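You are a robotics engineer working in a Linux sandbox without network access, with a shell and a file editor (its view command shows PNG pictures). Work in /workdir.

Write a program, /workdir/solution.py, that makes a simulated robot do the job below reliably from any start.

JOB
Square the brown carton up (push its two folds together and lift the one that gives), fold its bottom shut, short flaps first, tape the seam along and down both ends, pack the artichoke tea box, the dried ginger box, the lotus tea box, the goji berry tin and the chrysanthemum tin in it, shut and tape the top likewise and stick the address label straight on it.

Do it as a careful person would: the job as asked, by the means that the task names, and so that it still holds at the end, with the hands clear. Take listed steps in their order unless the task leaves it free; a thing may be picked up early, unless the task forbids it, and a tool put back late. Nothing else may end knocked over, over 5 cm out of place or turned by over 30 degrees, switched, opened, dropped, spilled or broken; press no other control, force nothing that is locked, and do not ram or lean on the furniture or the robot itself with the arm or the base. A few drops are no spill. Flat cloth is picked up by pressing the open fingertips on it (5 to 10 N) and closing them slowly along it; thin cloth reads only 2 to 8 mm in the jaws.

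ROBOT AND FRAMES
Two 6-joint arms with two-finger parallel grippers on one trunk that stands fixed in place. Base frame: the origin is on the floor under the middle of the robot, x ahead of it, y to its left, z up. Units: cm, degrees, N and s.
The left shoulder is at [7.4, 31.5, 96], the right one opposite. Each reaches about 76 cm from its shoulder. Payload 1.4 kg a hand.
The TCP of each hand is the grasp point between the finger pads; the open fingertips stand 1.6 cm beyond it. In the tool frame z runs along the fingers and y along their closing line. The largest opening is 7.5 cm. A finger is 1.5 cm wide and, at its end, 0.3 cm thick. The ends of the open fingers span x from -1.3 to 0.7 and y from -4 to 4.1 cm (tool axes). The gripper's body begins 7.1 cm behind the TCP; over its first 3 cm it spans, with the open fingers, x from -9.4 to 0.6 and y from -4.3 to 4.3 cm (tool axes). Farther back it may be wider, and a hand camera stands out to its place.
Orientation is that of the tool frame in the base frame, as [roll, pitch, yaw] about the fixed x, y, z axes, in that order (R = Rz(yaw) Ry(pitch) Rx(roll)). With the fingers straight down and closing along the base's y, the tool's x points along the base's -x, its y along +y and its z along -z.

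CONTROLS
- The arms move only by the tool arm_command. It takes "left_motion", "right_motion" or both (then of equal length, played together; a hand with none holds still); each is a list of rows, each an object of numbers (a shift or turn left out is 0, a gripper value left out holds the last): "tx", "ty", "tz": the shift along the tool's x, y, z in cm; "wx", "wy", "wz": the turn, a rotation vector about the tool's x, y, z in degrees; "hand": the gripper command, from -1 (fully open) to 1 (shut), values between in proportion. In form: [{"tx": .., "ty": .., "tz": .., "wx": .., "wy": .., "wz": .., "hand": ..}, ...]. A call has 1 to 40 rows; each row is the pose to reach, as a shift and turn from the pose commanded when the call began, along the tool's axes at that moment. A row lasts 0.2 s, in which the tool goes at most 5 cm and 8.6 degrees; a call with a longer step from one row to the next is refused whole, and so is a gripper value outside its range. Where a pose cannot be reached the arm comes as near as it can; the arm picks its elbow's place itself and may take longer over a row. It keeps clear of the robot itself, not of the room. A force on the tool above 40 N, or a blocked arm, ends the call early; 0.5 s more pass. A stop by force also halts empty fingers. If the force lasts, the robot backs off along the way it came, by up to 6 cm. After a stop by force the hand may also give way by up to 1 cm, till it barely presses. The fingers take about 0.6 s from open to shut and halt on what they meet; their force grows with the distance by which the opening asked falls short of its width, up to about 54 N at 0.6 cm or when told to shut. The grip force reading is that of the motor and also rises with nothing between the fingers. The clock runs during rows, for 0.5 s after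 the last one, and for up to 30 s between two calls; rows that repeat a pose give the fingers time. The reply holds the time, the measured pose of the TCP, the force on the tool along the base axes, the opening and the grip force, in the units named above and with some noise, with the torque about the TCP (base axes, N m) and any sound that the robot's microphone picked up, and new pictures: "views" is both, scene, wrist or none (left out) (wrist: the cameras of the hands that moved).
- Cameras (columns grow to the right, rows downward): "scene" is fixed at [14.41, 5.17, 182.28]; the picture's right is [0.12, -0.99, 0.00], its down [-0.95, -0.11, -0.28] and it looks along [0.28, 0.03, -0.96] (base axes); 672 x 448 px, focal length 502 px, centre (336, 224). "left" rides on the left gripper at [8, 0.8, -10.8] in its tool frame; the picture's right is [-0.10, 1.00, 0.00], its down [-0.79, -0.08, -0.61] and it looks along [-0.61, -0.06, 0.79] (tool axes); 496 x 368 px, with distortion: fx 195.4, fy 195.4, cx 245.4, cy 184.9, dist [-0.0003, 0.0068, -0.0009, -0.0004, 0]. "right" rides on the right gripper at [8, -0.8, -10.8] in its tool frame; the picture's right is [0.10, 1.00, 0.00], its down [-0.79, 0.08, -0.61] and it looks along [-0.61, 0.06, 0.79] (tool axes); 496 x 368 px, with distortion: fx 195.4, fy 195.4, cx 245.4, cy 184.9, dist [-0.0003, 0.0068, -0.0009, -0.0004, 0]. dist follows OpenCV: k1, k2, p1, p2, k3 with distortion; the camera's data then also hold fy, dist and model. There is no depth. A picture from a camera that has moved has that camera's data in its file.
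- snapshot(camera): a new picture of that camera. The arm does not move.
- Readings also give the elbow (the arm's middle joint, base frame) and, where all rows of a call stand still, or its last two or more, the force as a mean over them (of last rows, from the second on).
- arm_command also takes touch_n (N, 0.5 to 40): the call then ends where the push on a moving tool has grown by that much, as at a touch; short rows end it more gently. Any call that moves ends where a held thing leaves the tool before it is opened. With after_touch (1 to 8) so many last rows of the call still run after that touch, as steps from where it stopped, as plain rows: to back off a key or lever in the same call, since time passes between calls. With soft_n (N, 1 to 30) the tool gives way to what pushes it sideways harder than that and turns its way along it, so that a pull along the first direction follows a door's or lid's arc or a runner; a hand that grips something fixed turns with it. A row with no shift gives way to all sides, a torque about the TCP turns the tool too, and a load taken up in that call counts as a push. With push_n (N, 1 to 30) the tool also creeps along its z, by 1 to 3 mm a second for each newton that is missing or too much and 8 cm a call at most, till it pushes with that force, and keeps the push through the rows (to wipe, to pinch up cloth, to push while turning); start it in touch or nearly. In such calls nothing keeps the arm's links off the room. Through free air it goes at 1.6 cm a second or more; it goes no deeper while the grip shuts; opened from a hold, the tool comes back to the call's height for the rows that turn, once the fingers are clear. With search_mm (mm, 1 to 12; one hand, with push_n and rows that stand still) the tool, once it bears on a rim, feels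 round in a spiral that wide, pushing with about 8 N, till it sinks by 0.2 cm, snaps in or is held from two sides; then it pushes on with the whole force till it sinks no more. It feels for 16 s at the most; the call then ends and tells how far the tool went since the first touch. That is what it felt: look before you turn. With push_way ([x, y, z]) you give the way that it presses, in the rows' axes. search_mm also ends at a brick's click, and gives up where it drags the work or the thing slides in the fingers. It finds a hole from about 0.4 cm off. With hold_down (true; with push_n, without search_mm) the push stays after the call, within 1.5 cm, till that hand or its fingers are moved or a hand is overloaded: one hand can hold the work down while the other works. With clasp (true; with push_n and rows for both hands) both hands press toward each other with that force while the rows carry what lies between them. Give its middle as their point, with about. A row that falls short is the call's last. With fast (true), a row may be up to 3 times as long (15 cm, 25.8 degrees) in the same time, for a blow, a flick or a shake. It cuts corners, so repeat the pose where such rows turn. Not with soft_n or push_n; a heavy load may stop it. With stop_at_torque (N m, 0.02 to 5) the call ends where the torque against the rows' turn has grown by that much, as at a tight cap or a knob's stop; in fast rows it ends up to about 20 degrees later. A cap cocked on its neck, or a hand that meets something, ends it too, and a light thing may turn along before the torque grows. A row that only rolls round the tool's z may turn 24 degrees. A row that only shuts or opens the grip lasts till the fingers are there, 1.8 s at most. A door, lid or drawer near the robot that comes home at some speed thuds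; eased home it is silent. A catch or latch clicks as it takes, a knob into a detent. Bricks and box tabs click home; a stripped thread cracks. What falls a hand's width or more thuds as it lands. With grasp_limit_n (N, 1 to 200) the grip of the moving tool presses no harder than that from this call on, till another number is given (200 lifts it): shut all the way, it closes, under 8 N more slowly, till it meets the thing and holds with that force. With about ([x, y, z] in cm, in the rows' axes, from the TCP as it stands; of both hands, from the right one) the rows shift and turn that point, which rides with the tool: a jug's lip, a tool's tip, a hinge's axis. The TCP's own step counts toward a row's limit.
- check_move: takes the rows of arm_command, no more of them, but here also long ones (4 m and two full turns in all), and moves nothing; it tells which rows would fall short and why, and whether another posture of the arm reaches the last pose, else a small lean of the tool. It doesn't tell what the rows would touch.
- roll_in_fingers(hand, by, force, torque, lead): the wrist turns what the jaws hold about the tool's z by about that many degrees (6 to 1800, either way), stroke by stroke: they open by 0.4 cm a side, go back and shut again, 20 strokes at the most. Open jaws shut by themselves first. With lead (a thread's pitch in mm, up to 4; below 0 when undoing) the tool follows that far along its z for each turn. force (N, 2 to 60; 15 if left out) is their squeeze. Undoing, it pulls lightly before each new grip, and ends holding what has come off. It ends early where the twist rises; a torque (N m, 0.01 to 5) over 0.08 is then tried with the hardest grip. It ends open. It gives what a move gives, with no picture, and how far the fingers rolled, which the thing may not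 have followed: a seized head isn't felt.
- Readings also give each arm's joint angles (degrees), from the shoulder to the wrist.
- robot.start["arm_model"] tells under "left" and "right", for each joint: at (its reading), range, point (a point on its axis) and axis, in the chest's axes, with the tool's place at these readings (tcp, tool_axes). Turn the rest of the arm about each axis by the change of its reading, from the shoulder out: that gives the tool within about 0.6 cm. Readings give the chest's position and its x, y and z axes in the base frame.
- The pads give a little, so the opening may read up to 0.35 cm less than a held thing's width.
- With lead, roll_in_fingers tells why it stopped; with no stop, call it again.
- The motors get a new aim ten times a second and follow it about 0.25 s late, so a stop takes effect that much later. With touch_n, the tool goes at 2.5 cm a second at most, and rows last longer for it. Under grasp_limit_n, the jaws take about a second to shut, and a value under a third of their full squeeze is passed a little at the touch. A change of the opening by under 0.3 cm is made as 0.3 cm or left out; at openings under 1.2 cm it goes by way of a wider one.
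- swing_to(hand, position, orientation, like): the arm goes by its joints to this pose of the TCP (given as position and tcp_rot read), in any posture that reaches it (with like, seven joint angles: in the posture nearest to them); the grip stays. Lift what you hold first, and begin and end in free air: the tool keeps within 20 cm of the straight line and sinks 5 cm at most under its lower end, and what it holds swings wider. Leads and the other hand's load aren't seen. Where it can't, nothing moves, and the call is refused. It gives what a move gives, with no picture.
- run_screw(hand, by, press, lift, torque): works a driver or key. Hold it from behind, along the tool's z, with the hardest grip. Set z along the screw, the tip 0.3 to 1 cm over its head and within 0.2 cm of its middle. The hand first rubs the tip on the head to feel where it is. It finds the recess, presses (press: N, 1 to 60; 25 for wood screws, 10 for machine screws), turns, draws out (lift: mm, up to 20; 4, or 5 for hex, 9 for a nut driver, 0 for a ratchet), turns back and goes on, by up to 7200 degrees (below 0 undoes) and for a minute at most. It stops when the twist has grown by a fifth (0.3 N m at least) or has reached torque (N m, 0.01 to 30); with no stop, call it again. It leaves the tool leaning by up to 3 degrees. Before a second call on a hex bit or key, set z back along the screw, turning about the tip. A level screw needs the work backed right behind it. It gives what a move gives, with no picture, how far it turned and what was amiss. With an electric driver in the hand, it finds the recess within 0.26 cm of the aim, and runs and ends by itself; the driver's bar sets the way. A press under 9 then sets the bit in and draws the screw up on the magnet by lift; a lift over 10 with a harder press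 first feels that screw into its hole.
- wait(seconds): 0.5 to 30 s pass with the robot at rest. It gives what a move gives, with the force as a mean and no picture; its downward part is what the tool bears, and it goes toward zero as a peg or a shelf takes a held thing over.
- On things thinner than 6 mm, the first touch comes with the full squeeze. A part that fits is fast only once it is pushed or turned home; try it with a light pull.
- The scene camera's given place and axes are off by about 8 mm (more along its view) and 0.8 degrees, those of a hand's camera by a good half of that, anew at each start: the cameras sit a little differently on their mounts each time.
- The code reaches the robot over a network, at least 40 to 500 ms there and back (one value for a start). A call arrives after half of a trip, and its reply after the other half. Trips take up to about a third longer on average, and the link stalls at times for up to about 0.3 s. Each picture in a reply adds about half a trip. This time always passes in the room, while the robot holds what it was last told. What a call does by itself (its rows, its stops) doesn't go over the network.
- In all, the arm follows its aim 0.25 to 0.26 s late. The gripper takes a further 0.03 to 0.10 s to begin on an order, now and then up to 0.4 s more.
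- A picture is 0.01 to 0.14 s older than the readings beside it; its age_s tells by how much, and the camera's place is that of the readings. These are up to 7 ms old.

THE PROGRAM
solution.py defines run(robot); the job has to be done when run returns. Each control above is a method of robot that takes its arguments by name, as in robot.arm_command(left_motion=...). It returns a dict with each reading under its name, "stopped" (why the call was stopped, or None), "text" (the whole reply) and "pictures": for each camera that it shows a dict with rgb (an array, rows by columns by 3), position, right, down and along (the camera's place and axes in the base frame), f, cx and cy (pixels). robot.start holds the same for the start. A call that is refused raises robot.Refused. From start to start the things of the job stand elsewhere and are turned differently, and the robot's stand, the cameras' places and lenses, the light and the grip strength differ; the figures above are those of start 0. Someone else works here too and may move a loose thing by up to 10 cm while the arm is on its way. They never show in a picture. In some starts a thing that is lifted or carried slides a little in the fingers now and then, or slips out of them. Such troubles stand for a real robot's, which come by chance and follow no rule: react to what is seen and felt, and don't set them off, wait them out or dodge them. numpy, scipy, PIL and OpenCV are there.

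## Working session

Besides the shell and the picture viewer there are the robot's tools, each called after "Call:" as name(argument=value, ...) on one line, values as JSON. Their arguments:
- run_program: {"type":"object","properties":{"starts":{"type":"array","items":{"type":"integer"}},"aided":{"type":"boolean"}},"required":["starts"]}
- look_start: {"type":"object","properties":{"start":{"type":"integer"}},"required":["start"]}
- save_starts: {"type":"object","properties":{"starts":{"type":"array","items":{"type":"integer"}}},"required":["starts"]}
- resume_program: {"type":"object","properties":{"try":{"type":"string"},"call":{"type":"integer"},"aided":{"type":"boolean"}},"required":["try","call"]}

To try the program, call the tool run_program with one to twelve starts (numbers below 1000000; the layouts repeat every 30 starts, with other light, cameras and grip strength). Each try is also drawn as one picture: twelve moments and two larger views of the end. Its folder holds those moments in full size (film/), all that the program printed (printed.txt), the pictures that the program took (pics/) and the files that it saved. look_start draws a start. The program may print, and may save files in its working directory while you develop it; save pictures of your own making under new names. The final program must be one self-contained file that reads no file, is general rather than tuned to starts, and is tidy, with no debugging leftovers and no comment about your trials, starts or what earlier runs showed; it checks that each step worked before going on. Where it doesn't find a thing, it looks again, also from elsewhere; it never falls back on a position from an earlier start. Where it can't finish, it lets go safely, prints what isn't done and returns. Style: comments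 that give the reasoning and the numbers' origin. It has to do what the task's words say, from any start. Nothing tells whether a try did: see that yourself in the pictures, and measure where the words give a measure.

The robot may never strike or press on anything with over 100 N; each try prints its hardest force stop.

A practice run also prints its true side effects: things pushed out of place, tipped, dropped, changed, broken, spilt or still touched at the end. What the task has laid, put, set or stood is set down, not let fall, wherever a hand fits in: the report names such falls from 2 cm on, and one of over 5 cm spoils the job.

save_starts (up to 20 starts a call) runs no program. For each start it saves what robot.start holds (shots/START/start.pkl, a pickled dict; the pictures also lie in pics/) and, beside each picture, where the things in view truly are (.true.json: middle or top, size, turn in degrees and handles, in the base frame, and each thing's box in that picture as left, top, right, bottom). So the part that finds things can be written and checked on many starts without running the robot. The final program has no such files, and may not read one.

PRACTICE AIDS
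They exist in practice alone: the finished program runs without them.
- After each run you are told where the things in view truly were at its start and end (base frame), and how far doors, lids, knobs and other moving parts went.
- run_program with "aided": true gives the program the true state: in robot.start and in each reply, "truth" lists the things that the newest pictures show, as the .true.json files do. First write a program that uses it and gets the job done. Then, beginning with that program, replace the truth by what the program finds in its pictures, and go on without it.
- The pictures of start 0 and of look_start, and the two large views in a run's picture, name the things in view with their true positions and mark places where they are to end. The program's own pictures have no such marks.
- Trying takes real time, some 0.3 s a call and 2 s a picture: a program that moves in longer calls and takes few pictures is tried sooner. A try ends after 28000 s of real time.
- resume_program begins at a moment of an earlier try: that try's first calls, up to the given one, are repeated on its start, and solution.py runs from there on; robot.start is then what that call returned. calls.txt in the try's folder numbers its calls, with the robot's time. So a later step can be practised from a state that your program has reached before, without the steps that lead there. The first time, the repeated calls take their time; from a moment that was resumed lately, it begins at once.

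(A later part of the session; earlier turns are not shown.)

```bash
cd /workdir; ls; ls runs | tail -20; wc -l src/*.py; cat exp/q1.py
```

```text
__pycache__
exp
fk.sh
lg.sh
mk.sh
old
pics
runs
shots
solution.py
src
start0
tmp
026_start7
027_start1
027_start17
027_start18
027_start2
027_start21
027_start24
027_start7
028_start21
029_start0
029_start17
029_start18
029_start2
029_start24
029_start7
030_start0
030_start17
030_start2
030_start26
030_start7
   113 src/a_geom.py
   115 src/b_arm.py
   220 src/c_move.py
   154 src/d_things.py
   373 src/e_fit.py
   187 src/e_see.py
    64 src/e_truth.py
   160 src/f_poses.py
   762 src/g_job.py
    56 src/z_dev.py
  2204 total

def dev_of(a, tag, s='left'):
    d, g = a.aim[s].p - a.read[s].p, a.pose(s).p - a.goal[s].p
    note(DEV['n'], tag, 'aim-read', f1(d), '%.1f' % a.aim[s].gap(a.read[s])[1], 'z%.1f' % a.read[s].p[2], 'pitch%.1f' % math.degrees(math.asin(-a.read[s].R[2, 2])), 'lag', f1(g), 'F', f1(a.reply[s + '_wrist_force']), 't%.1f' % a.reply['clock'])
def expA(self):
    a = self.arms; real = self.world.carton
    self.take_gun(); dev_of(a, 'lifted')
    self.world.carton = Carton(spot(44, 3, -36), lying=False, shear=90); self.carton.set_flaps(90, *OUT)
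    P = self.with_gun(2, TOP + 4.5, 15); blocks = self.world.obstacles(); self.world.carton = real
    a.follow({'left': a.route('left', P, blocks, None)}, None); dev_of(a, 'there')
    def raw(tag, dz, n=3, **kw):
        goal = a.aim['left'] + dz * Z; start = a.aim['left']
        r = a.call('arm_command', left_motion=[a.row('left', start.toward(goal, (k + 1) / n), None) for k in range(n)], **kw)
        a.aim['left'] = a.read['left'] if r['stopped'] else goal; dev_of(a, tag + ' %+.0f' % dz)
    for k in range(2):
        a.wait(1); dev_of(a, 'wait')
        raw('still', 0); raw('raw', 3); raw('raw', 3); raw('raw', -6)
        a.goal['left'] = P; a.regain_aim('left'); dev_of(a, 'swing')
    raw('soft', 3, soft_n=30); raw('soft', -3, soft_n=30); raw('fast', 3, fast=True); raw('fast', -3, fast=True)
    raw('touch', 3, 6, touch_n=0.5); a.wait(1); dev_of(a, 'wait'); raw('still', 0); raw('raw', 3); raw('raw', -3)
    a.goal['left'] = P; a.regain_aim('left'); dev_of(a, 'swing')
    a.try_move(left=P + 3 * Z); dev_of(a, 'up'); a.try_move(left=P); dev_of(a, 'down')
    a.goal['left'] = P; a.regain_aim('left'); dev_of(a, 'swing')
    self.put_back('tape gun'); dev_of(a, 'back')
def expG(self):
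    arms, world = self.arms, self.world
    for name, pitch in (('lotus tea box', 35), ('goji berry tin', 37), ('artichoke tea box', 35), ('chrysanthemum tin', 0)):
        width = GRIPPED[name]
        grip = self.reach_for(name, 'left', 7.2, lambda: self.grasp_for(name, pitch), 7 * Z)
        grasp = world.places[name] @ grip
        arms.move(left=[grasp + 3.5 * Z, grasp], speed=7, rest=1)
        arms.grip('left', 0, grasp_limit_n=12); show(self, 'grip', name)
        self.hold(name, 'left', grip, beads(*np.outer((-1, 1), X) * (GOODS[name][0] - width) / 2, 2.9, 2))
        arms.move(left=grasp + 7 * Z, speed=10); show(self, 'up', name)
        self.eyes.look_at_held(name, 'scene', 'left'); show_look(self, name)
        self.put_back(name); show(self, 'back', name)
def expL(self):
    old = Carton.rim
    Carton.rim = property(lambda c: c.place @ Pose([-3, 3.5, WIDE + 1.5 * CARD], turn(-32 * Z)) @ Pose(-3.1 * X))
    self.label()
def steps(self):
    t = [t for t in self.arms.robot.start['truth'] if t['name'] == 'address label'][0]['centre'][0]
    if min(abs(t - x) for x in (52.7, 45.3, 55.8)) < .06:
        return [('survey', self.survey), ('A', lambda: expA(self))] + [('G', lambda: expG(self))] * (abs(t - 45.3) > .06)
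    return [('survey', self.survey), ('square', self.square), ('L', lambda: expL(self))]
Job.steps = steps; ATTEMPTS = 1; LIMIT = 175
```

```bash
cd /workdir; cat src/a_geom.py src/b_arm.py src/c_move.py
```

```text
import collections
import copy
import functools
import itertools
import math
import re

import cv2
import numpy as np
from scipy.spatial import ConvexHull
from scipy.spatial.transform import Rotation

SIDES = ('left', 'right')
X, Y, Z = np.eye(3)


def vec(*v):
    return np.array(v, float)


def norm(v):
    return float(np.linalg.norm(v))


def unit(v):
    return np.asarray(v, float) / norm(v)


def sin(deg):
    return math.sin(math.radians(deg))


def cos(deg):
    return math.cos(math.radians(deg))


def wrap(deg, period=360):
    return (deg + period / 2) % period - period / 2


def heading(v):
    return math.degrees(math.atan2(v[1], v[0]))


def turn(v):
    """Rotation matrix of a rotation vector in degrees."""
    return cv2.Rodrigues(np.radians(np.asarray(v, float)))[0]


def turn_of(R):
    return np.degrees(Rotation.from_matrix(R).as_rotvec())


def nearest_rotation(M):
    u, _, vt = np.linalg.svd(M)
    return u @ vt


def frame(z, y):
    """Axes with z as given and y as near to the given one as it can be."""
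    z = unit(z)
    x = unit(np.cross(y, z))
    return np.column_stack([x, np.cross(z, x), z])


def tool(yaw=0, pitch=0, roll=0, spin=0):
    """Fingers down, then spun about themselves, raised to point ahead (pitch),
    leaned to point to the left (roll) and turned about the vertical (yaw)."""
    return turn(yaw * Z) @ turn(roll * X) @ turn(-pitch * Y) @ frame(-Z, Y) @ turn(spin * Z)


class Pose:
    """A place and its axes; 'a @ b' is b, given in a's axes."""

    def __init__(self, p=(0, 0, 0), R=None):
        self.p = np.array(p, float)
        self.R = np.eye(3) if R is None else R
        self.push = None

    def pushing(self, force, at=None):
        """This pose for a hand that is to push with a force (in the pose's outer axes) at a point of the tool."""
        pose = Pose(self.p, self.R)
        pose.push = (np.asarray(force, float), TIP if at is None else at)
        return pose

    def __matmul__(self, other):
        if isinstance(other, Pose):
            pose = Pose(self.p + self.R @ other.p, self.R @ other.R)
            pose.push = other.push and (self.R @ other.push[0], other.push[1])
            return pose
        return self.p + np.asarray(other, float) @ self.R.T

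    def __add__(self, shift):
        return Pose(self.p + shift, self.R)

    def __sub__(self, shift):
        return Pose(self.p - shift, self.R)

    def inv(self):
        return Pose(-self.R.T @ self.p, self.R.T)

    def toward(self, other, share):
        return Pose(self.p + share * (other.p - self.p), self.R @ turn(share * turn_of(self.R.T @ other.R)))

    def gap(self, other):
        return norm(other.p - self.p), norm(turn_of(self.R.T @ other.R))


TIP = vec(0, 0, 1.6)  # the fingertips in the tool frame


def tip_at(point, R):
    return Pose(point - R @ TIP, R)


# ---------------------------------------------------------------- the arms' shape and reach

JOINTS = [0, 1, 3, 4, 5, 6]  # the third of the seven readings belongs to no joint
SQUARE = vec(0, 0, 90, 0, 90, 0)  # the posture with the upper arm upright and the rest pointing ahead
WRIST = vec(-4.45, 0, -16.7)  # where the last two axes cross, in the tool frame (arm model)


def beads(a, b, radius, count):
    """Balls (x, y, z, radius) in a row."""
    return np.c_[np.linspace(a, b, count), np.full(count, radius)]


def hand_balls(opening):
    """The gripper in its tool frame: two wedge-shaped fingers, the body and the camera on its stalk."""
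    balls = [beads((8, 0, -10.8), (9, 0, -12.2), 2, 2), beads((1, 0, -13), (6, 0, -13), 1, 3)]
    for s in (1, -1):
        y = s * opening / 2
        balls += [beads((-0.3, y, 1.1), (-0.3, y + s, -6), 0.8, 5), beads((-1.6, y, -0.8), (-7.6, y + s, -6), 0.8, 5),
                  beads((-8.2, 3.4 * s, -7.8), (-0.7, 3.3 * s, -8.3), 1.6, 4), [(-7.9, 3.4 * s, -7.6, 2.2)]]
    return np.vstack(balls)


class Chain:
    """Kinematics of one arm, from the robot's own arm model. Joint angles come in rows."""

    def __init__(self, start, side):
        model, chest = start['arm_model'][side], np.array(start['chest position'])
        self.zero = np.array(model['at'])[JOINTS]
        self.low, self.high = np.array(model['range'])[JOINTS].T
        self.points = np.array(model['point'])[JOINTS] + chest
        self.axes = np.array([unit(model['axis'][j]) for j in JOINTS])
        self.tcp = Pose(np.array(model['tcp']) + chest, nearest_rotation(np.array(model['tool_axes']).T))
        self.points, self.axes, self.tcp, self.zero = *self.links(SQUARE), self.pose(SQUARE), SQUARE
        _, shoulder, elbow, bend, _, _ = self.points
        wrist = self.tcp @ WRIST
        self.upper, self.fore, self.stub = norm(elbow - shoulder), norm(bend - elbow), norm(wrist - bend)
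        self.straight = math.degrees(math.asin((bend - elbow)[2] / self.fore))
        self.low[2] = self.straight + 10  # the elbow keeps some bend, so that it can still give
        # The links as the scene camera shows them, by the joint that each one follows.
        self.balls = {1: beads(shoulder + 9 * Z, elbow, 4.5, 4),
                      2: beads(elbow + [3, 0, 5], bend, 4, 6),
                      3: beads(wrist + 6 * Z, wrist, 3.6, 2),
                      4: beads(wrist + 3 * X, wrist + 6 * X, 3.4, 2)}

    def frames(self, Q):
        """For each joint, how its link has turned and shifted from the square posture."""
        angles = np.radians(np.atleast_2d(Q) - self.zero)[:, :, None, None]
        R, t, frames = np.eye(3), np.zeros(3), []
        for j, (point, axis) in enumerate(zip(self.points, self.axes)):
            K = np.cross(np.eye(3), axis)
            own = np.eye(3) + np.sin(angles[:, j]) * K + (1 - np.cos(angles[:, j])) * (K @ K)
            t, R = t + (R @ (point - own @ point)[..., None])[..., 0], R @ own
            frames.append((R, t))
        return frames

    def links(self, q):
        frames = self.frames(q)
        return (np.array([R[0] @ point + t[0] for (R, t), point in zip(frames, self.points)]),
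                np.array([R[0] @ axis for (R, _), axis in zip(frames, self.axes)]))

    def poses(self, Q):
        return [Pose(t, R) @ self.tcp for R, t in zip(*self.frames(Q)[-1])]

    def pose(self, q):
        return self.poses(q)[0]

    def solve(self, poses):
        """Joint angles for poses, elbow up. A pose too far away gets a straight elbow."""
        R, wrist = np.array([p.R for p in poses]), np.array([p @ WRIST for p in poses]) - self.points[0]
        base = np.arctan2(wrist[:, 1], wrist[:, 0])
        out = np.c_[np.cos(base), np.sin(base), 0 * base]
        along = R[:, :, 2]
        pitch = np.arctan2(-along[:, 2], (along * out).sum(1))
        sway = np.arcsin(np.clip((along * np.cross(Z, out)).sum(1), -1, 1))
        under = -np.sin(pitch)[:, None] * out - np.cos(pitch)[:, None] * Z
        roll = np.arctan2((np.cross(R[:, :, 0], under) * along).sum(1), (R[:, :, 0] * under).sum(1))
        shoulder = self.points[1] - self.points[0]
        r = np.hypot(*wrist.T[:2]) - shoulder[0] - self.stub * np.cos(pitch)
        z = wrist[:, 2] - shoulder[2] + self.stub * np.sin(pitch)
        bend = np.arccos(np.clip((r * r + z * z - self.upper ** 2 - self.fore ** 2) / (2 * self.upper * self.fore), -1, 1))
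        lean = np.arctan2(r, z) - np.arctan2(self.fore * np.sin(bend), self.upper + self.fore * np.cos(bend))
        elbow = bend + math.radians(self.straight)
        sense = np.sign(self.axes[0, 2])  # the two arms count these three joints as mirror images
        return np.degrees(np.c_[sense * base, lean, elbow, pitch - lean - elbow + np.pi / 2, np.pi / 2 - sense * sway, -sense * roll])

    def margin(self, Q):
        """Degrees left to the nearest joint limit."""
        return np.minimum(Q - self.low, self.high - Q).min(-1)

    def body(self, Q, hand):
        """The arm's balls and those given in the tool frame, as (postures, balls, 4)."""
        frames = self.frames(Q)
        parts = [*self.balls.items(), (5, np.c_[self.tcp @ hand[:, :3], hand[:, 3]])]
        centres = np.concatenate([b[:, :3] @ frames[j][0].transpose(0, 2, 1) + frames[j][1][:, None] for j, b in parts], 1)
        radii = np.concatenate([b[:, 3] for _, b in parts])
        return np.dstack([centres, np.broadcast_to(radii, centres.shape[:2])])


class Block:
    """A box to keep clear of: its middle's pose and its size."""

    def __init__(self, pose, size):
        self.pose, self.half = pose, np.asarray(size, float) / 2

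    def gap(self, balls):
        d = abs(self.pose.inv() @ balls[..., :3]) - self.half
        return (np.linalg.norm(np.maximum(d, 0), axis=-1) + np.minimum(d.max(-1), 0) - balls[..., 3]).min(-1)


def gap_between(a, b):
    """The least gap between two sets of balls, posture by posture."""
    squares = (a[..., :3] ** 2).sum(-1)[:, :, None] + (b[..., :3] ** 2).sum(-1)[:, None] - 2 * a[..., :3] @ b[..., :3].transpose(0, 2, 1)
    return (np.sqrt(np.maximum(squares, 0)) - a[:, :, None, 3] - b[:, None, :, 3]).min((1, 2))


# ---------------------------------------------------------------- moving the arms

STIFFNESS = vec(80, 80, 80, 10, 10, 10)  # N m per radian, from how far the tool gives under a known force
ROW_S = 0.2
CLEAR, APART = 3, 7  # gaps kept on the way: to things, and between the arms (the robot itself halts at 5)


class Trouble(Exception):
    """A step has not worked."""


def other(side):
    return 'right' if side == 'left' else 'left'


class Arms:
    """Moves the arms to poses in the base frame. The joints are soft, so the pose sent (the
    aim) lies beyond the pose wanted (the goal) by what the push and the load will bend them."""

    def __init__(self, robot, obstacles):
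        self.robot, self.obstacles, self.reply = robot, obstacles, robot.start
        self.chain = {s: Chain(robot.start, s) for s in SIDES}
        self.fault = {s: np.zeros(6) for s in SIDES}  # what the joints' readings are off by; the cameras find it
        self.read = {s: self.reading(s) for s in SIDES}
        self.goal, self.aim = dict(self.read), dict(self.read)
        self.adrift = set()  # arms whose aim the robot has changed on its own
        self.load = dict.fromkeys(SIDES)  # a weight as an upward force, and its point in the tool frame
        self.held = dict.fromkeys(SIDES, np.zeros((0, 4)))  # balls in the tool frame
        self.dice = np.random.default_rng(0)

    def call(self, control, **args):
        self.reply = getattr(self.robot, control)(**args)
        self.read = {s: self.reading(s) for s in SIDES}
        trace(self, control, self.reply)  #D
        return self.reply

    def reading(self, side):
        angles = self.reply[side + '_tcp_rot']
        return Pose(self.reply[side + '_position'], Rotation.from_euler('xyz', angles, degrees=True).as_matrix())

    def pose(self, side):
        """Where the tool truly is."""
        chain, q = self.chain[side], np.array(self.reply[side + '_joint angles'])[JOINTS]
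        read, true = chain.poses([q, q + self.fault[side]])
        return true @ read.inv() @ self.read[side]

    def tip(self, side):
        return self.pose(side) @ TIP

    def width(self, side):
        return self.reply[side + '_width']

    def hand(self, side):
        return np.vstack([hand_balls(self.width(side)), self.held[side]])

    def balls(self, side, pose):
        return self.chain[side].body(self.chain[side].solve([pose]), self.hand(side))

    def aims(self, side, goals):
        chain, aims = self.chain[side], []
        for goal, q in zip(goals, chain.solve(goals)):
            now, bend = chain.pose(q), -self.fault[side]
            for force, at in filter(None, (goal.push, self.load[side])):
                points, axes = chain.links(q)
                bend = bend + np.degrees(np.cross(axes, (now @ at - points) / 100) @ force / STIFFNESS)
            aims.append(chain.pose(q + bend) @ now.inv() @ goal)
        return aims

    def move(self, **args):
        if not self.try_move(**args):
            raise Trouble('an arm was held up')

    def try_move(self, speed=20, spin=40, opening=None, late=False, rest=0, **args):
        """Straight lines through the poses given as left= and right= (cm/s, degrees/s), then so many rows of
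        rest. The fingers take their opening at once, or late. Tells whether the arms went all the way."""
        goals = {s: args.pop(s) for s in SIDES if s in args}
        goals = {s: [g] if isinstance(g, Pose) else g for s, g in goals.items()}
        ways = {s: self.aims(s, g) for s, g in goals.items()}
        rows = {s: [self.aim[s]] for s in ways}
        for k in range(max(map(len, ways.values()))):
            legs = {s: (rows[s][-1], way[min(k, len(way) - 1)]) for s, way in ways.items()}
            far, round_ = np.max([a.gap(b) for a, b in legs.values()], axis=0)
            count = max(1, math.ceil(max(far / speed, round_ / spin) / ROW_S - 1e-6))
            for s, (a, b) in legs.items():
                rows[s] += [a.toward(b, (i + 1) / count) for i in range(count)]
        rows = {s: r[1:] + r[-1:] * rest for s, r in rows.items()}
        count = len(next(iter(rows.values())))
        for first in range(0, count, 40):
            part = {s: r[first:first + 40] for s, r in rows.items()}
            reply = self.call('arm_command', **{s + '_motion': [self.row(s, pose, None if late and k < count - 3 else opening)
                                                                for k, pose in enumerate(part[s], first)] for s in part}, **args)
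            self.goal.update({s: goals[s][-1] for s in part})
            self.aim.update({s: part[s][-1] for s in part})
            if reply['stopped'] or 'out of reach' in reply['text']:
                for s in part:
                    self.lose_aim(s, part[s], reply)
                return False
        return True

    def lose_aim(self, side, rows, reply):
        """After a stop the robot aims about where the tool is; after a row out of reach, about at that row."""
        short = re.search(r'out of reach[^\n]*?row (\d+)', reply['text'])
        self.goal[side] = self.pose(side)
        if short and not reply['stopped']:
            self.aim[side] = rows[min(max(int(short[1]) - 2, 0), len(rows) - 1)]
        else:
            self.aim[side] = self.read[side]
        self.adrift.add(side)

    def row(self, side, pose, opening):
        step = self.aim[side].inv() @ pose
        row = dict(zip(('tx', 'ty', 'tz', 'wx', 'wy', 'wz'), map(float, np.r_[step.p, turn_of(step.R)].round(4))))
        if opening and side in opening:
            row['hand'] = float(np.clip(1 - 2 * opening[side] / 7.5, -1, 1))
        return row

    def grip(self, side, opening, **args):
        self.try_move(**{side: self.goal[side]}, opening={side: opening}, rest=2, **args)
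        return self.width(side)

    def wait(self, seconds):
        self.call('wait', seconds=seconds)

    def regain_aim(self, side):
        """Rows count from the robot's aim; swing_to sets that outright. Only in free air."""
        aim, = self.aims(side, [self.goal[side]])
        self.adrift.discard(side)
        try:
            self.call('swing_to', hand=side, position=aim.p.tolist(),
                      orientation=Rotation.from_matrix(aim.R).as_euler('xyz', degrees=True).tolist(),
                      like=self.reply[side + '_joint angles'])
            self.aim[side] = aim
        except self.robot.Refused:
            self.aim[side], = self.aims(side, [self.pose(side)])

    def travel(self, opening=None, **goals):
        """Through free air to these poses, round whatever is in the way; both arms at once where they can.
        The fingers move only at the end, lest they shut on something in passing."""
        for _ in range(3):
            blocks = self.obstacles()
            if len(goals) == 2 and self.together(goals, blocks, opening):
                return
            order = sorted(goals, key=lambda s: -gap_between(self.balls(s, goals[s]), self.balls(other(s), self.goal[other(s)]))[0])
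            if all(self.follow({s: self.route(s, goals[s], blocks, self.balls(other(s), self.goal[other(s)]))}, opening) for s in order):
                return
            for side in list(self.adrift):
                self.try_move(**{side: self.pose(side) + 2 * Z}, speed=8)
        raise Trouble('an arm cannot get where it has to go')

    def together(self, goals, blocks, opening):
        routes = {s: self.route(s, goals[s], blocks, None) for s in SIDES}
        count = max(rows[-1] for _, rows, _ in routes.values())
        left, right = (self.chain[s].body(resample(*routes[s][:2], count), self.hand(s)) for s in SIDES)
        gaps = gap_between(left, right)
        return gaps.min() > min(APART, gaps[0], gaps[-1]) - 0.5 and self.follow(routes, opening)

    def follow(self, routes, opening):
        count = max(rows[-1] for _, rows, _ in routes.values())
        ways = {s: self.chain[s].poses(resample(Q, rows, count))[1:-1] + [goal] for s, (Q, rows, goal) in routes.items()}
        if not self.try_move(**ways, speed=24, spin=42, opening=opening, late=True):
            return False
        for side in self.adrift & set(routes):
            self.regain_aim(side)
        return True

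    def route(self, side, goal, blocks, other_arm):
        """The way on which the joints turn evenly if that is free, else the best of many ways
        over two points in between. Gives postures, the rows it takes to get to each, and the goal."""
        chain, start = self.chain[side], self.goal[side]
        ends = chain.solve([start, goal])
        best = np.linspace(*ends, 4)
        cost, = self.shortfall(side, best[None], blocks, other_arm)
        for spread in (6, 10, 14, 5, 3):
            if cost <= 0:
                break
            shifts = self.dice.normal(0, spread / 2, (40, 2, 3)) + [0, 0, 0.7 * spread]
            if spread > 5:
                bases = [start.toward(goal, share) for pair in self.dice.uniform(0, 0.35, (40, 2)) for share in (pair[0], 1 - pair[1])]
            else:
                bases, shifts = chain.poses(best[1:3]) * 40, shifts - [0, 0, 0.5 * spread]
            vias = chain.solve([base + shift for base, shift in zip(bases, shifts.reshape(-1, 3))])
            vias = np.clip(vias, chain.low + 4, chain.high - 4).reshape(40, 2, 6)
            ways = np.concatenate([np.tile(ends[0], (40, 1, 1)), vias, np.tile(ends[1], (40, 1, 1))], 1)
            costs = self.shortfall(side, ways, blocks, other_arm)
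            pick = np.argmin(costs + 1e-4 * np.linalg.norm(np.diff(ways, axis=1), axis=2).sum(1))
            if costs[pick] < cost:
                best, cost = ways[pick], costs[pick]
        if cost > 0: note('route', side, 'short by %.1f' % cost)  #D
        Q = np.vstack([np.linspace(a, b, 12, endpoint=False) for a, b in zip(best, best[1:])] + [ends[1:]])
        poses = chain.poses(Q)
        steps = [a.gap(b) for a, b in zip(poses, poses[1:])]
        return Q, np.cumsum([0] + [max(far / 4.2, round_ / 7.6, 1e-6) for far, round_ in steps]), goal

    def shortfall(self, side, ways, blocks, other_arm):
        """By how much each way comes too near to anything. Near its ends it may be as near as they are."""
        shares = np.linspace(0, 1, 9, endpoint=False)[:, None]
        Q = (ways[:, :-1, None] * (1 - shares) + ways[:, 1:, None] * shares).reshape(len(ways), -1, 6)
        Q = np.concatenate([Q, ways[:, -1:]], 1)
        balls = self.chain[side].body(Q.reshape(-1, 6), self.hand(side))[:, 4:]
        gaps = [block.gap(balls) - CLEAR for block in blocks]
        if other_arm is not None:
            gaps.append(gap_between(balls, other_arm) - APART)
        gaps = np.reshape(gaps, (-1, *Q.shape[:2]))
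        places = balls[:, :, :3].mean(1).reshape(*Q.shape[:2], 3)
        wanted = np.minimum(0, np.minimum(*(gaps[..., k, None] + 0.1 * np.linalg.norm(places - places[:, k, None], axis=2) for k in (0, -1))))
        return np.maximum(wanted - 0.4 - gaps, 0).max((0, 2))

    def ease(self, side, poses, blocks, hand):
        """How comfortable poses are: the gap to things in cm, or less if a joint is near its end (8 degrees count 1 cm)."""
        chain = self.chain[side]
        Q = chain.solve(poses)
        balls = chain.body(Q, hand)[:, 4:]
        return np.min([chain.margin(Q) / 8] + [block.gap(balls) for block in blocks], axis=0)


def resample(Q, rows, count):
    at = np.linspace(0, rows[-1], max(2, math.ceil(count) + 1))
    return np.column_stack([np.interp(at, rows, q) for q in Q.T])
```

```bash
cd /workdir; cat src/d_things.py src/f_poses.py src/z_dev.py
```

```text
# ---------------------------------------------------------------- the things (sizes in cm)

TABLE = 74.0
LONG, WIDE, HIGH, FLAP, CARD = 22.0, 15.0, 10.1, 7.6, 0.35  # the carton: inside length and width, walls, flaps, card
FLAT = 2  # degrees between the walls of the flat carton
OUT = dict(near=-X, left=Y, far=X, right=-Y)  # its walls, as it stands before the robot
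ENDS = dict(upper=1, lower=-1)


def spot(x, y, yaw):
    return Pose([x, y, TABLE], turn(yaw * Z))


def yaw_of(pose):
    return heading(pose.R[:, 0])


def hinge(wall):
    """Where a flap turns, seen from the middle of the rim. The short flaps lie one card lower."""
    return OUT[wall] * (WIDE + CARD) / 2 if wall in ('near', 'far') else OUT[wall] * (LONG + CARD) / 2 - CARD * Z


def on_flap(wall, angle, along, off=0):
    """A point so far along a flap that is folded in by an angle, and so far off its middle plane."""
    return hinge(wall) + along * (Z * cos(angle) - OUT[wall] * sin(angle)) + off * flap_normal(wall, angle)


def flap_normal(wall, angle):
    return OUT[wall] * cos(angle) + Z * sin(angle)


class Carton:
    """The carton as twelve plates. Its own axes: x across, y along the seam, z to the upper end.
    While it lies, that end points at the robot and the far wall is on top."""

    def __init__(self, place, lying=True, shear=FLAT):
        self.place, self.lying, self.shear = place, lying, shear
        self.flaps = {(end, wall): 0.0 for end in ENDS for wall in OUT}

    def copy(self, **changes):
        twin = Carton(self.place, self.lying, self.shear)
        twin.flaps = dict(self.flaps)
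        vars(twin).update(changes)
        return twin

    @property
    def taped(self):
        return 90 in self.flaps.values()

    @property
    def pose(self):
        if self.lying:
            return self.place @ Pose((CARD + WIDE / 2 * sin(self.shear)) * Z, turn(-90 * Y))
        return self.place + (HIGH / 2 + (CARD / 2 if self.flaps['lower', 'near'] else FLAP)) * Z

    @property
    def rim(self):
        return self.pose @ Pose(HIGH / 2 * Z)

    @property
    def floor(self):
        """Under the middle of the wall that it lies on."""
        return self.place @ Pose(WIDE / 2 * cos(self.shear) * Y)

    def set_flaps(self, angle, *walls):
        self.flaps.update({('upper', wall): angle for wall in walls})

    def turn_over(self):
        """Name its parts anew once it lies with the other end toward the robot."""
        mirror = dict(near='far', far='near', left='left', right='right')
        self.flaps = {(end, wall): self.flaps['lower' if end == 'upper' else 'upper', mirror[wall]] for end, wall in self.flaps}
        self.lying = True

    def plates(self):
        """Each wall and flap as a block whose x is its outward normal."""
        slant = vec(sin(self.shear), -cos(self.shear), 0)
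        plates, pose = {}, self.pose
        for wall, out in OUT.items():
            if wall in ('near', 'far'):
                normal, middle, size, width = out, out[0] * slant * WIDE / 2, (CARD, LONG, HIGH), LONG
            else:
                normal, middle, size, width = out[1] * np.cross(Z, slant), out * LONG / 2, (CARD, WIDE, HIGH - 2 * CARD), WIDE - 2 * CARD
            own = pose @ Pose(middle + normal * CARD / 2, np.column_stack([normal, np.cross(Z, normal), Z]))
            plates[wall] = Block(own, size)
            for end, sign in ENDS.items():
                fold = Pose(sign * size[2] / 2 * Z, turn(-sign * self.flaps[end, wall] * Y))
                plates[end, wall] = Block(own @ fold @ Pose(sign * FLAP / 2 * Z), (CARD, width, FLAP))
        return plates

    def points(self):
        """Points all over it, as balls of no size."""
        grid = np.array([(0, a, b) for a in np.linspace(-1, 1, 5) for b in (-1, 1)])
        return np.vstack([np.c_[plate.pose @ (grid * plate.half), np.zeros(len(grid))] for plate in self.plates().values()])


# The tape gun's axes: from the middle of its roller, x away from the handle, y toward the roll, z along the roller.
ROLLER_R, GUN_HALF = 1.25, 2.9
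GUN_BLOCKS = [((-10.5, 5.9, 0), (10.6, 10.6, 5.8)), ((-2.1, 0.9, 0), (6.8, 4.4, 5.8)), ((-23, 3.1, 0), (13, 2.4, 3))]
GUN_BALLS = np.vstack([beads((0, 0, -1.6), (0, 0, 1.6), ROLLER_R, 2), beads((-3, 1, -1.2), (-3, 1, 1.2), 1.7, 2),
                       beads((-17, 3.1, 0), (-28.5, 3.1, 0), 1.6, 5),
                       [(-10.4 + 2.4 * cos(a), 6 + 2.4 * sin(a), 0, 3) for a in range(0, 360, 60)]])
GUN_WEIGHT, GUN_BALANCE = 4.9, vec(-15.5, 3.8, 0)

BOX, TIN = vec(7.8, 4.6, 4.0), vec(5.3, 5.3, 4.0)
GOODS = {'artichoke tea box': BOX, 'dried ginger box': BOX, 'lotus tea box': BOX, 'goji berry tin': TIN, 'chrysanthemum tin': TIN}
GRIPPED = {'tape gun': 2.2, 'address label': 0, **{name: size[1] for name, size in GOODS.items()}}  # the opening that holds each
BOARD_TOP = TABLE + 0.8  # the goods stand on a cutting board

# The label's axes: from its middle, x along it into the feeder.
LABEL = vec(11.4, 7.6, 0.04)
LABEL_TOP = TABLE + 7.5
FEEDER, FEEDER_PLACE = vec(10.7, 11.9, 7.3), Pose([2.95, 0, -3.85])

# The table's axes start at its near left corner, and the instruction board's under the middle of its foot.
TABLE_OUTLINE = [(0, 0), (0, -84.4), (32.3, -105.2), (59.8, -105.2), (59.8, 0)]
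BOARD, BOARD_LEAN = vec(0.3, 42.2, 30.4), Pose(R=turn(29 * Y)) @ Pose(15.2 * Z)

# What to keep clear of, as (pose, size) in each thing's axes. With the table go the ornament on it and the water cooler beside it.
BLOCKS = {'table': [(Pose([50, -15, 6]), (18, 20, 14)), (Pose([50, 20, 6]), (45, 34, 90))],
          'instruction board': [(BOARD_LEAN, BOARD + 1)],
          'tape gun': [(Pose(middle), size) for middle, size in GUN_BLOCKS],
          'label feeder': [(Pose(-0.4 * X), FEEDER + [1, 0, 0.4])],
          'address label': [(Pose(), LABEL + 0.4 * Z)],
          **{name: [(Pose(), size)] for name, size in GOODS.items()}}
ROBOT = [Block(Pose([4.5, 0, 87]), (24, 84, 5)), Block(Pose([0, 0, 120]), (8, 8, 70))]  # its base plate and camera mast


class World:
    """Where everything was last seen or put."""

    def __init__(self):
        self.carton = None
        self.places = {}  # of the other things, by name
        self.holder = {}  # the hand that holds a thing; its place is then in that tool's frame

    def room(self, without=()):
        """What stands on and around the table, but for the carton."""
        return ROBOT + [Block(place @ pose, size) for name, place in self.places.items()
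                        if name not in without and name not in self.holder for pose, size in BLOCKS[name]]

    def table(self):
        return Block(self.places['table'] @ Pose([30, -52, -2]), (60, 104, 4))

    def obstacles(self):
        if not self.carton:  # nothing is known yet, but nothing on the table is higher than this
            return ROBOT + [Block(Pose([60, 0, TABLE]), (80, 130, 16))]
        return self.room() + [self.table()] + list(self.carton.plates().values())

    def from_edge(self, points):
        """How far points lie inside the table's near edge and its cut right corner."""
        x, y, _ = np.moveaxis(self.places['table'].inv() @ points[..., :3], -1, 0)
        return np.minimum(x, (y + 84) * cos(32) + x * sin(32))


# ---------------------------------------------------------------- how the hands stand for each piece of work
# Each pose is given in the axes of what is worked on. The leans are those that keep the joints
# off their ends and the hand's body and camera off the flaps.

def tips(point, R, force=(0, 0, 0), at=None):
    return tip_at(vec(*point), R).pushing(force, at)


def dragging(floor, side, up=0):
    """A fingertip on the flat carton, near each end of its upper layer. Far out the hand has to
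    point ahead; near the robot its camera would then meet the base plate."""
    pitch = np.interp(floor.p[0], [35, 45], [0, 15])
    if side == 'left':
        return floor @ tips((2.5, 7, 0.85 + up), tool(0, pitch, -15))
    return floor @ tips((2.5, -19, 1.2 + up), tool(20, pitch, 15))


LEFT_FOLD, RIGHT_FOLD = vec(0, 11.26, 0.15), vec(0, -26.8, 0.4)  # fingertips against the flat carton's folds
SPACER = 1.45  # with this opening and the outer finger on the table, the inner one meets the right fold halfway up


def at_left_fold(point, push=0, down=0):
    return tips(point, tool(0, 8, -21), (0, -push, -down))


def at_right_fold(point, shear=FLAT, push=0, down=0, pitch=12):
    """The right fold swings about the far end of its wall."""
    return tips(point + WIDE * vec(0, cos(FLAT) - cos(shear), sin(shear) - sin(FLAT)), tool(0, pitch, 24), (0, push, -down))


def lifting(tilt, flap, along=4.5, hand=None, reach=0):
    """The right hand on the flap of the lying carton's upper wall, seen from the edge that the
    carton stands up about. The flap points at the robot (0) or up (90)."""
    hand = flap if hand is None else hand
    point = turn(tilt * Y) @ vec(-reach, 0, WIDE + 1.5 * CARD) + along * vec(-cos(flap), 0, sin(flap))
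    return tips(point, frame(vec(cos(hand), 0, -sin(hand)) * cos(30) + Y * sin(30), -vec(sin(hand), 0, cos(hand))))


def folding_short(side, angle, force=0, off=0):
    """A shut hand pushing a short flap (rim axes). Deeper in, it pushes nearer the hinge."""
    lean = 21 - angle / 11
    R = turn(-lean * X) @ tool(0, 33) if side == 'left' else turn(lean * X) @ tool(90, 20)
    along = max(4.6, 5.8 - 0.65 * (angle / 90) ** 2)
    return tips(on_flap(side, angle, along, 0.5 + off), R, -force * flap_normal(side, angle))


def holding_short(up=0, force=0):
    """The open left hand leans so that one fingertip presses the right flap down and the flank
    of the other the left flap. That spans 9.8 cm, and the gap between the flaps is 7.2."""
    R = turn(-25 * X) @ tool(0, 32)
    return Pose(vec(3.2, -5, up - 0.4) - R @ vec(0, -4.05, 1.6), R).pushing(-force * Z)


BOTH = 3.2  # the opening with which one hand holds both long flaps


def rolling(wall, angle, back=0, force=(0, 0, 0), hand=None, opening=CARD):
    """A hand that pinches a flap and turns with it, so that nothing shoves the carton: the left one for the
    short flaps, the right one from the end for the long flaps (low for the near one, to pass the end of the
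    far one). If it turns less than the flap (hand), it is open and only its outer finger bears on the flap."""
    hand = angle if hand is None else hand
    if wall in ('near', 'far'):
        upright, along = tool(90, 66 if wall == 'near' else 55), -(8 + back / 2) * Y
    else:
        upright, along = tool(0, 33), (1 - back / 2) * X
    face = on_flap(wall, angle, 5.7 + back, CARD / 2 + 0.3 * sin(angle - hand))
    return tips(face - opening / 2 * flap_normal(wall, hand) + along, turn(hand * np.cross(OUT[wall], Z)) @ upright, force)


def pressing(wall, angle=90, force=0):
    return rolling(wall, angle, 0, -force * flap_normal(wall, angle), 0, BOTH)


def holding_near(up=0, force=0):
    return tips((-2.2, 3, 0.45 + up), tool(0, 50), -force * Z)


def bracing(y=-8, up=0, force=0):
    """The shut right hand steadies the carton from beside the seam."""
    return tips((6, y, 0.35 + up), tool(147 + (y + 8) * -2, 58), -force * Z)


GUN_GRIP = Pose([-18.5, 3.1, -1], frame([sin(10), 0, -cos(10)], -Y))  # the left hand in the gun's axes


def gun_over(y, z, lean):
    """The gun with its roller over the seam (rim axes); it lays tape toward +y, and the handle leans that way."""
    along = -Z * cos(lean) - Y * sin(lean)
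    return Pose([0, y, z], np.column_stack([along, np.cross(-X, along), -X]))


TOP, END = CARD / 2 + ROLLER_R, LONG / 2 + CARD + ROLLER_R  # the roller's middle on the top and on an end wall
TAIL = 5.3  # tape down each end, as on the instruction board
# The roller's way as (y, z, lean, push along y, push down). It rounds both corners a little
# wide, since a roller caught on a corner shoves the carton.
TAPE_RIGHT = [(-END, 1.3 - TAIL, -8, 4, 0), (-END, -0.8, -8, 4, 0), (-END, TOP + 0.9, -5, 0, 0)]
TAPE_TOP = [(-LONG / 2 + 0.3, TOP + 0.7, 0, 0, 0), (-LONG / 2 + 0.6, TOP, 0, 0, 5), (-5, TOP, 10, 1, 5), (2, TOP, 12, 1, 5),
            (LONG / 2 - 0.5, TOP, 30, 1, 5), (END + 0.9, TOP, 40, 0, 0)]
TAPE_LEFT = [(END + 0.9, -1, 48, 0, 0), (END, -1.2, 48, -4, 0), (END, -TAIL, 52, -4, 1)]


def clasping(side, force=0, off=0):
    """A fingertip against an end wall, seen from the point midway between the hands."""
    sign, swing = (1, 18) if side == 'left' else (-1, 55)
    back = vec(-cos(swing), 0, sin(swing))
    R = frame(-sign * Y * cos(60) - back * sin(60), np.cross(back, Y))
    return tips(sign * (LONG / 2 + CARD + 0.5 + off) * Y, R, -sign * force * Y)


# The clasp lies this far from the far wall and over the table: level with the carton's centre of
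# gravity and 4.5 cm on this side of it, so that the lifted carton tips away by its own weight.
CLASP_BACK, CLASP_UP = 12.4, 11.6


def laying_down(start, end):
    """The point between the hands while they lift the standing carton, tip it and let it down on its far wall."""
    first = start @ Pose([WIDE / 2 + CARD - CLASP_BACK, 0, CLASP_UP])
    foot = end @ Pose(-(HIGH / 2 + FLAP) * X)
    arc = [foot @ Pose(turn(tilt * Y) @ vec(-CLASP_BACK, 0, CLASP_UP), turn(hands * Y)) for tilt, hands in ((55, 45), (67, 48), (79, 50), (90, 50))]
    high = arc[0] + 1.6 * Z
    middle = first.toward(high, 0.4)
    return [first, first + 1.5 * Z, middle + (high.p[2] - 1.5 - middle.p[2]) * Z, high] + arc


FLOOR = 1.5 * CARD - HIGH  # of the upright carton, below its rim
# Places in the carton as (x, y, pitch), in two rows. The hand is 20 cm long in a 22 cm opening,
# so it reaches the ends pitched, with its camera toward the middle.
SLOTS = {'box': [(3.5, 6, 35), (3.5, -6, 35), (-3.5, 6.4, 35)], 'tin': [(-3.5, -7.2, 37), (-3.5, -1, 0)]}
GRIP_UP = 0.8  # the TCP over the middle of a thing


OVER_FLAPS = HIGH + FLAP + 1


def packing(slot, up=0):
    """The hand comes down in the middle. Below, it leans so that its outer finger runs along the wall."""
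    x, y, pitch = slot
    share = np.interp(up, [5, 11], [1, 0])
    lean = share * 8 * np.sign(x) + np.interp(up, [11, OVER_FLAPS], [0, 14])
    return Pose([share * x, y, FLOOR + BOX[2] / 2 + GRIP_UP + 0.3 + up], turn(-lean * Y) @ tool(90 * np.sign(y), pitch))


# The right hand's ways to pinch the label where it overhangs the feeder, in the label's axes, the most level first.
LABEL_GRIPS = [Pose([0.2 - LABEL[0] / 2, 0, 0], tool(yaw, pitch, 0, 90)) for pitch in (66, 58, 50) for yaw in (0, 12, -12, 24, -24)]
LABEL_PLACE = Pose([3.1, 0, CARD / 2], turn(90 * Z))  # beside the seam and along it (rim axes), as on the instruction board


def labelling(grip, up):
    """The hand that holds the label's near end so far over its place, while the far end lies there."""
    pitch = math.degrees(math.acos(-grip.R[2, 2]))
    free = LABEL[0] - 1.8
    back = free - math.sqrt(free ** 2 - min(up, 4) ** 2)
    return LABEL_PLACE @ Pose([1.8 - LABEL[0] / 2 + back, 0, 0.3 + up], turn((pitch - 64) * Y)) @ Pose((LABEL[0] / 2 - 1.8) * X) @ grip


def smoothing(along, across, up=0, force=0):
    """The shut left hand on the label."""
    return tips(LABEL_PLACE @ vec(along, across, 0.3 + up), tool(0, 30, -12), -force * Z)


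def pack_state(job):
    a, w, e = job.arms, job.world, job.eyes
    def plain(v):
        if isinstance(v, Pose): return ('Pose', v.p, v.R, v.push)
        if isinstance(v, Carton): return ('Carton', {k: plain(x) for k, x in vars(v).items()})
        if isinstance(v, dict): return {k: plain(x) for k, x in v.items()}
        if isinstance(v, list): return [plain(x) for x in v]
        return v
    d = dict(T=DEV['T'], model={k: DEV['start'][k] for k in ('arm_model', 'chest position')},
             arms={k: getattr(a, k) for k in ('aim', 'goal', 'fault', 'adrift', 'load', 'held', 'read', 'reply')}, world=vars(w),
             eyes={k: getattr(e, k) for k in ('casts', 'mount', 'skew', 'slots', 'cov', 'postures')},
             job={k: v for k, v in vars(job).items() if k not in ('arms', 'world', 'eyes')})
    d['arms']['reply'] = {k: v for k, v in a.reply.items() if k not in ('pictures', 'truth')}
    return dict(n=DEV['n'], blob=base64.b64encode(zlib.compress(pickle.dumps(plain(d)))).decode())
def open_state(s):
    def rich(v):
        if isinstance(v, tuple) and v and isinstance(v[0], str) and v[0] == 'Pose': p = Pose(v[1], v[2]); p.push = v[3]; return p
        if isinstance(v, tuple) and v and isinstance(v[0], str) and v[0] == 'Carton': c = Carton(None); vars(c).update(rich(v[1])); return c
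        if isinstance(v, dict): return {k: rich(x) for k, x in v.items()}
        if isinstance(v, list): return [rich(x) for x in v]
        return v
    return dict(rich(pickle.loads(zlib.decompress(base64.b64decode(s['blob'])))), n=s['n'])
class Resumed:
    def __init__(s, robot, d): s._r = robot; s.start = dict(d['arms']['reply'], **d['model'])
    def __getattr__(s, k): return getattr(s._r, k)
def resumed_job(robot, d):
    robot = Resumed(robot, d); init = Eyes.__init__
    Eyes.__init__ = lambda s, robot, arms, world: vars(s).update(robot=robot, arms=arms, world=world, views=[], seen={}, left_out=set())
    job = Job(robot); Eyes.__init__ = init
    for k in ('arms', 'world', 'eyes'): vars(getattr(job, k)).update(d[k])
    vars(job).update(d['job']); DEV.update(n=d['n'], T=d['T'], start=robot.start)
    return job
def run(robot):
    R = min(RESUME, key=lambda r: abs(r['clock'] - robot.start['clock']) + norm(vec(*r['right']) - robot.start['right_position'])) if robot.start['clock'] > 1 else None
    if R: job = resumed_job(robot, open_state(R['state'])); note('resumed', R['run'], 'clock %.1f, was %.1f' % (robot.start['clock'], R['clock']))
    else: DEV['start'] = robot.start; job = Job(robot)
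    if fake(robot): robot.job = job
    t0 = time.process_time()
    try:
        for k, (name, step) in enumerate(job.steps()):
            if R and k < R['step']: continue
            if k >= globals().get('STOP', 99): break
            job.arms.wait(0.5); r = job.arms.reply
            dump(step=k, name=name, clock=r['clock'], right=r['right_position'], state=pack_state(job))
            note('== %d %s: call %d, clock %.0f, cpu %.1f' % (k, name, DEV['n'], r['clock'], time.process_time() - t0)); job.attempt(step)
        job.arms.wait(0.5); r = job.arms.reply
        dump(step=k if k >= globals().get('STOP', 99) else k + 1, name='end', clock=r['clock'], right=r['right_position'], state=pack_state(job))
        note('== end: call %d, clock %.0f, cpu %.1f' % (DEV['n'], job.arms.reply['clock'], time.process_time() - t0))
    except Trouble as e:
        note('GAVE UP', e, 'clock %.0f' % job.arms.reply['clock'])
        if fake(robot): raise
    except Exception:
        import traceback; note(traceback.format_exc()[-1500:])
        if fake(robot): raise
```

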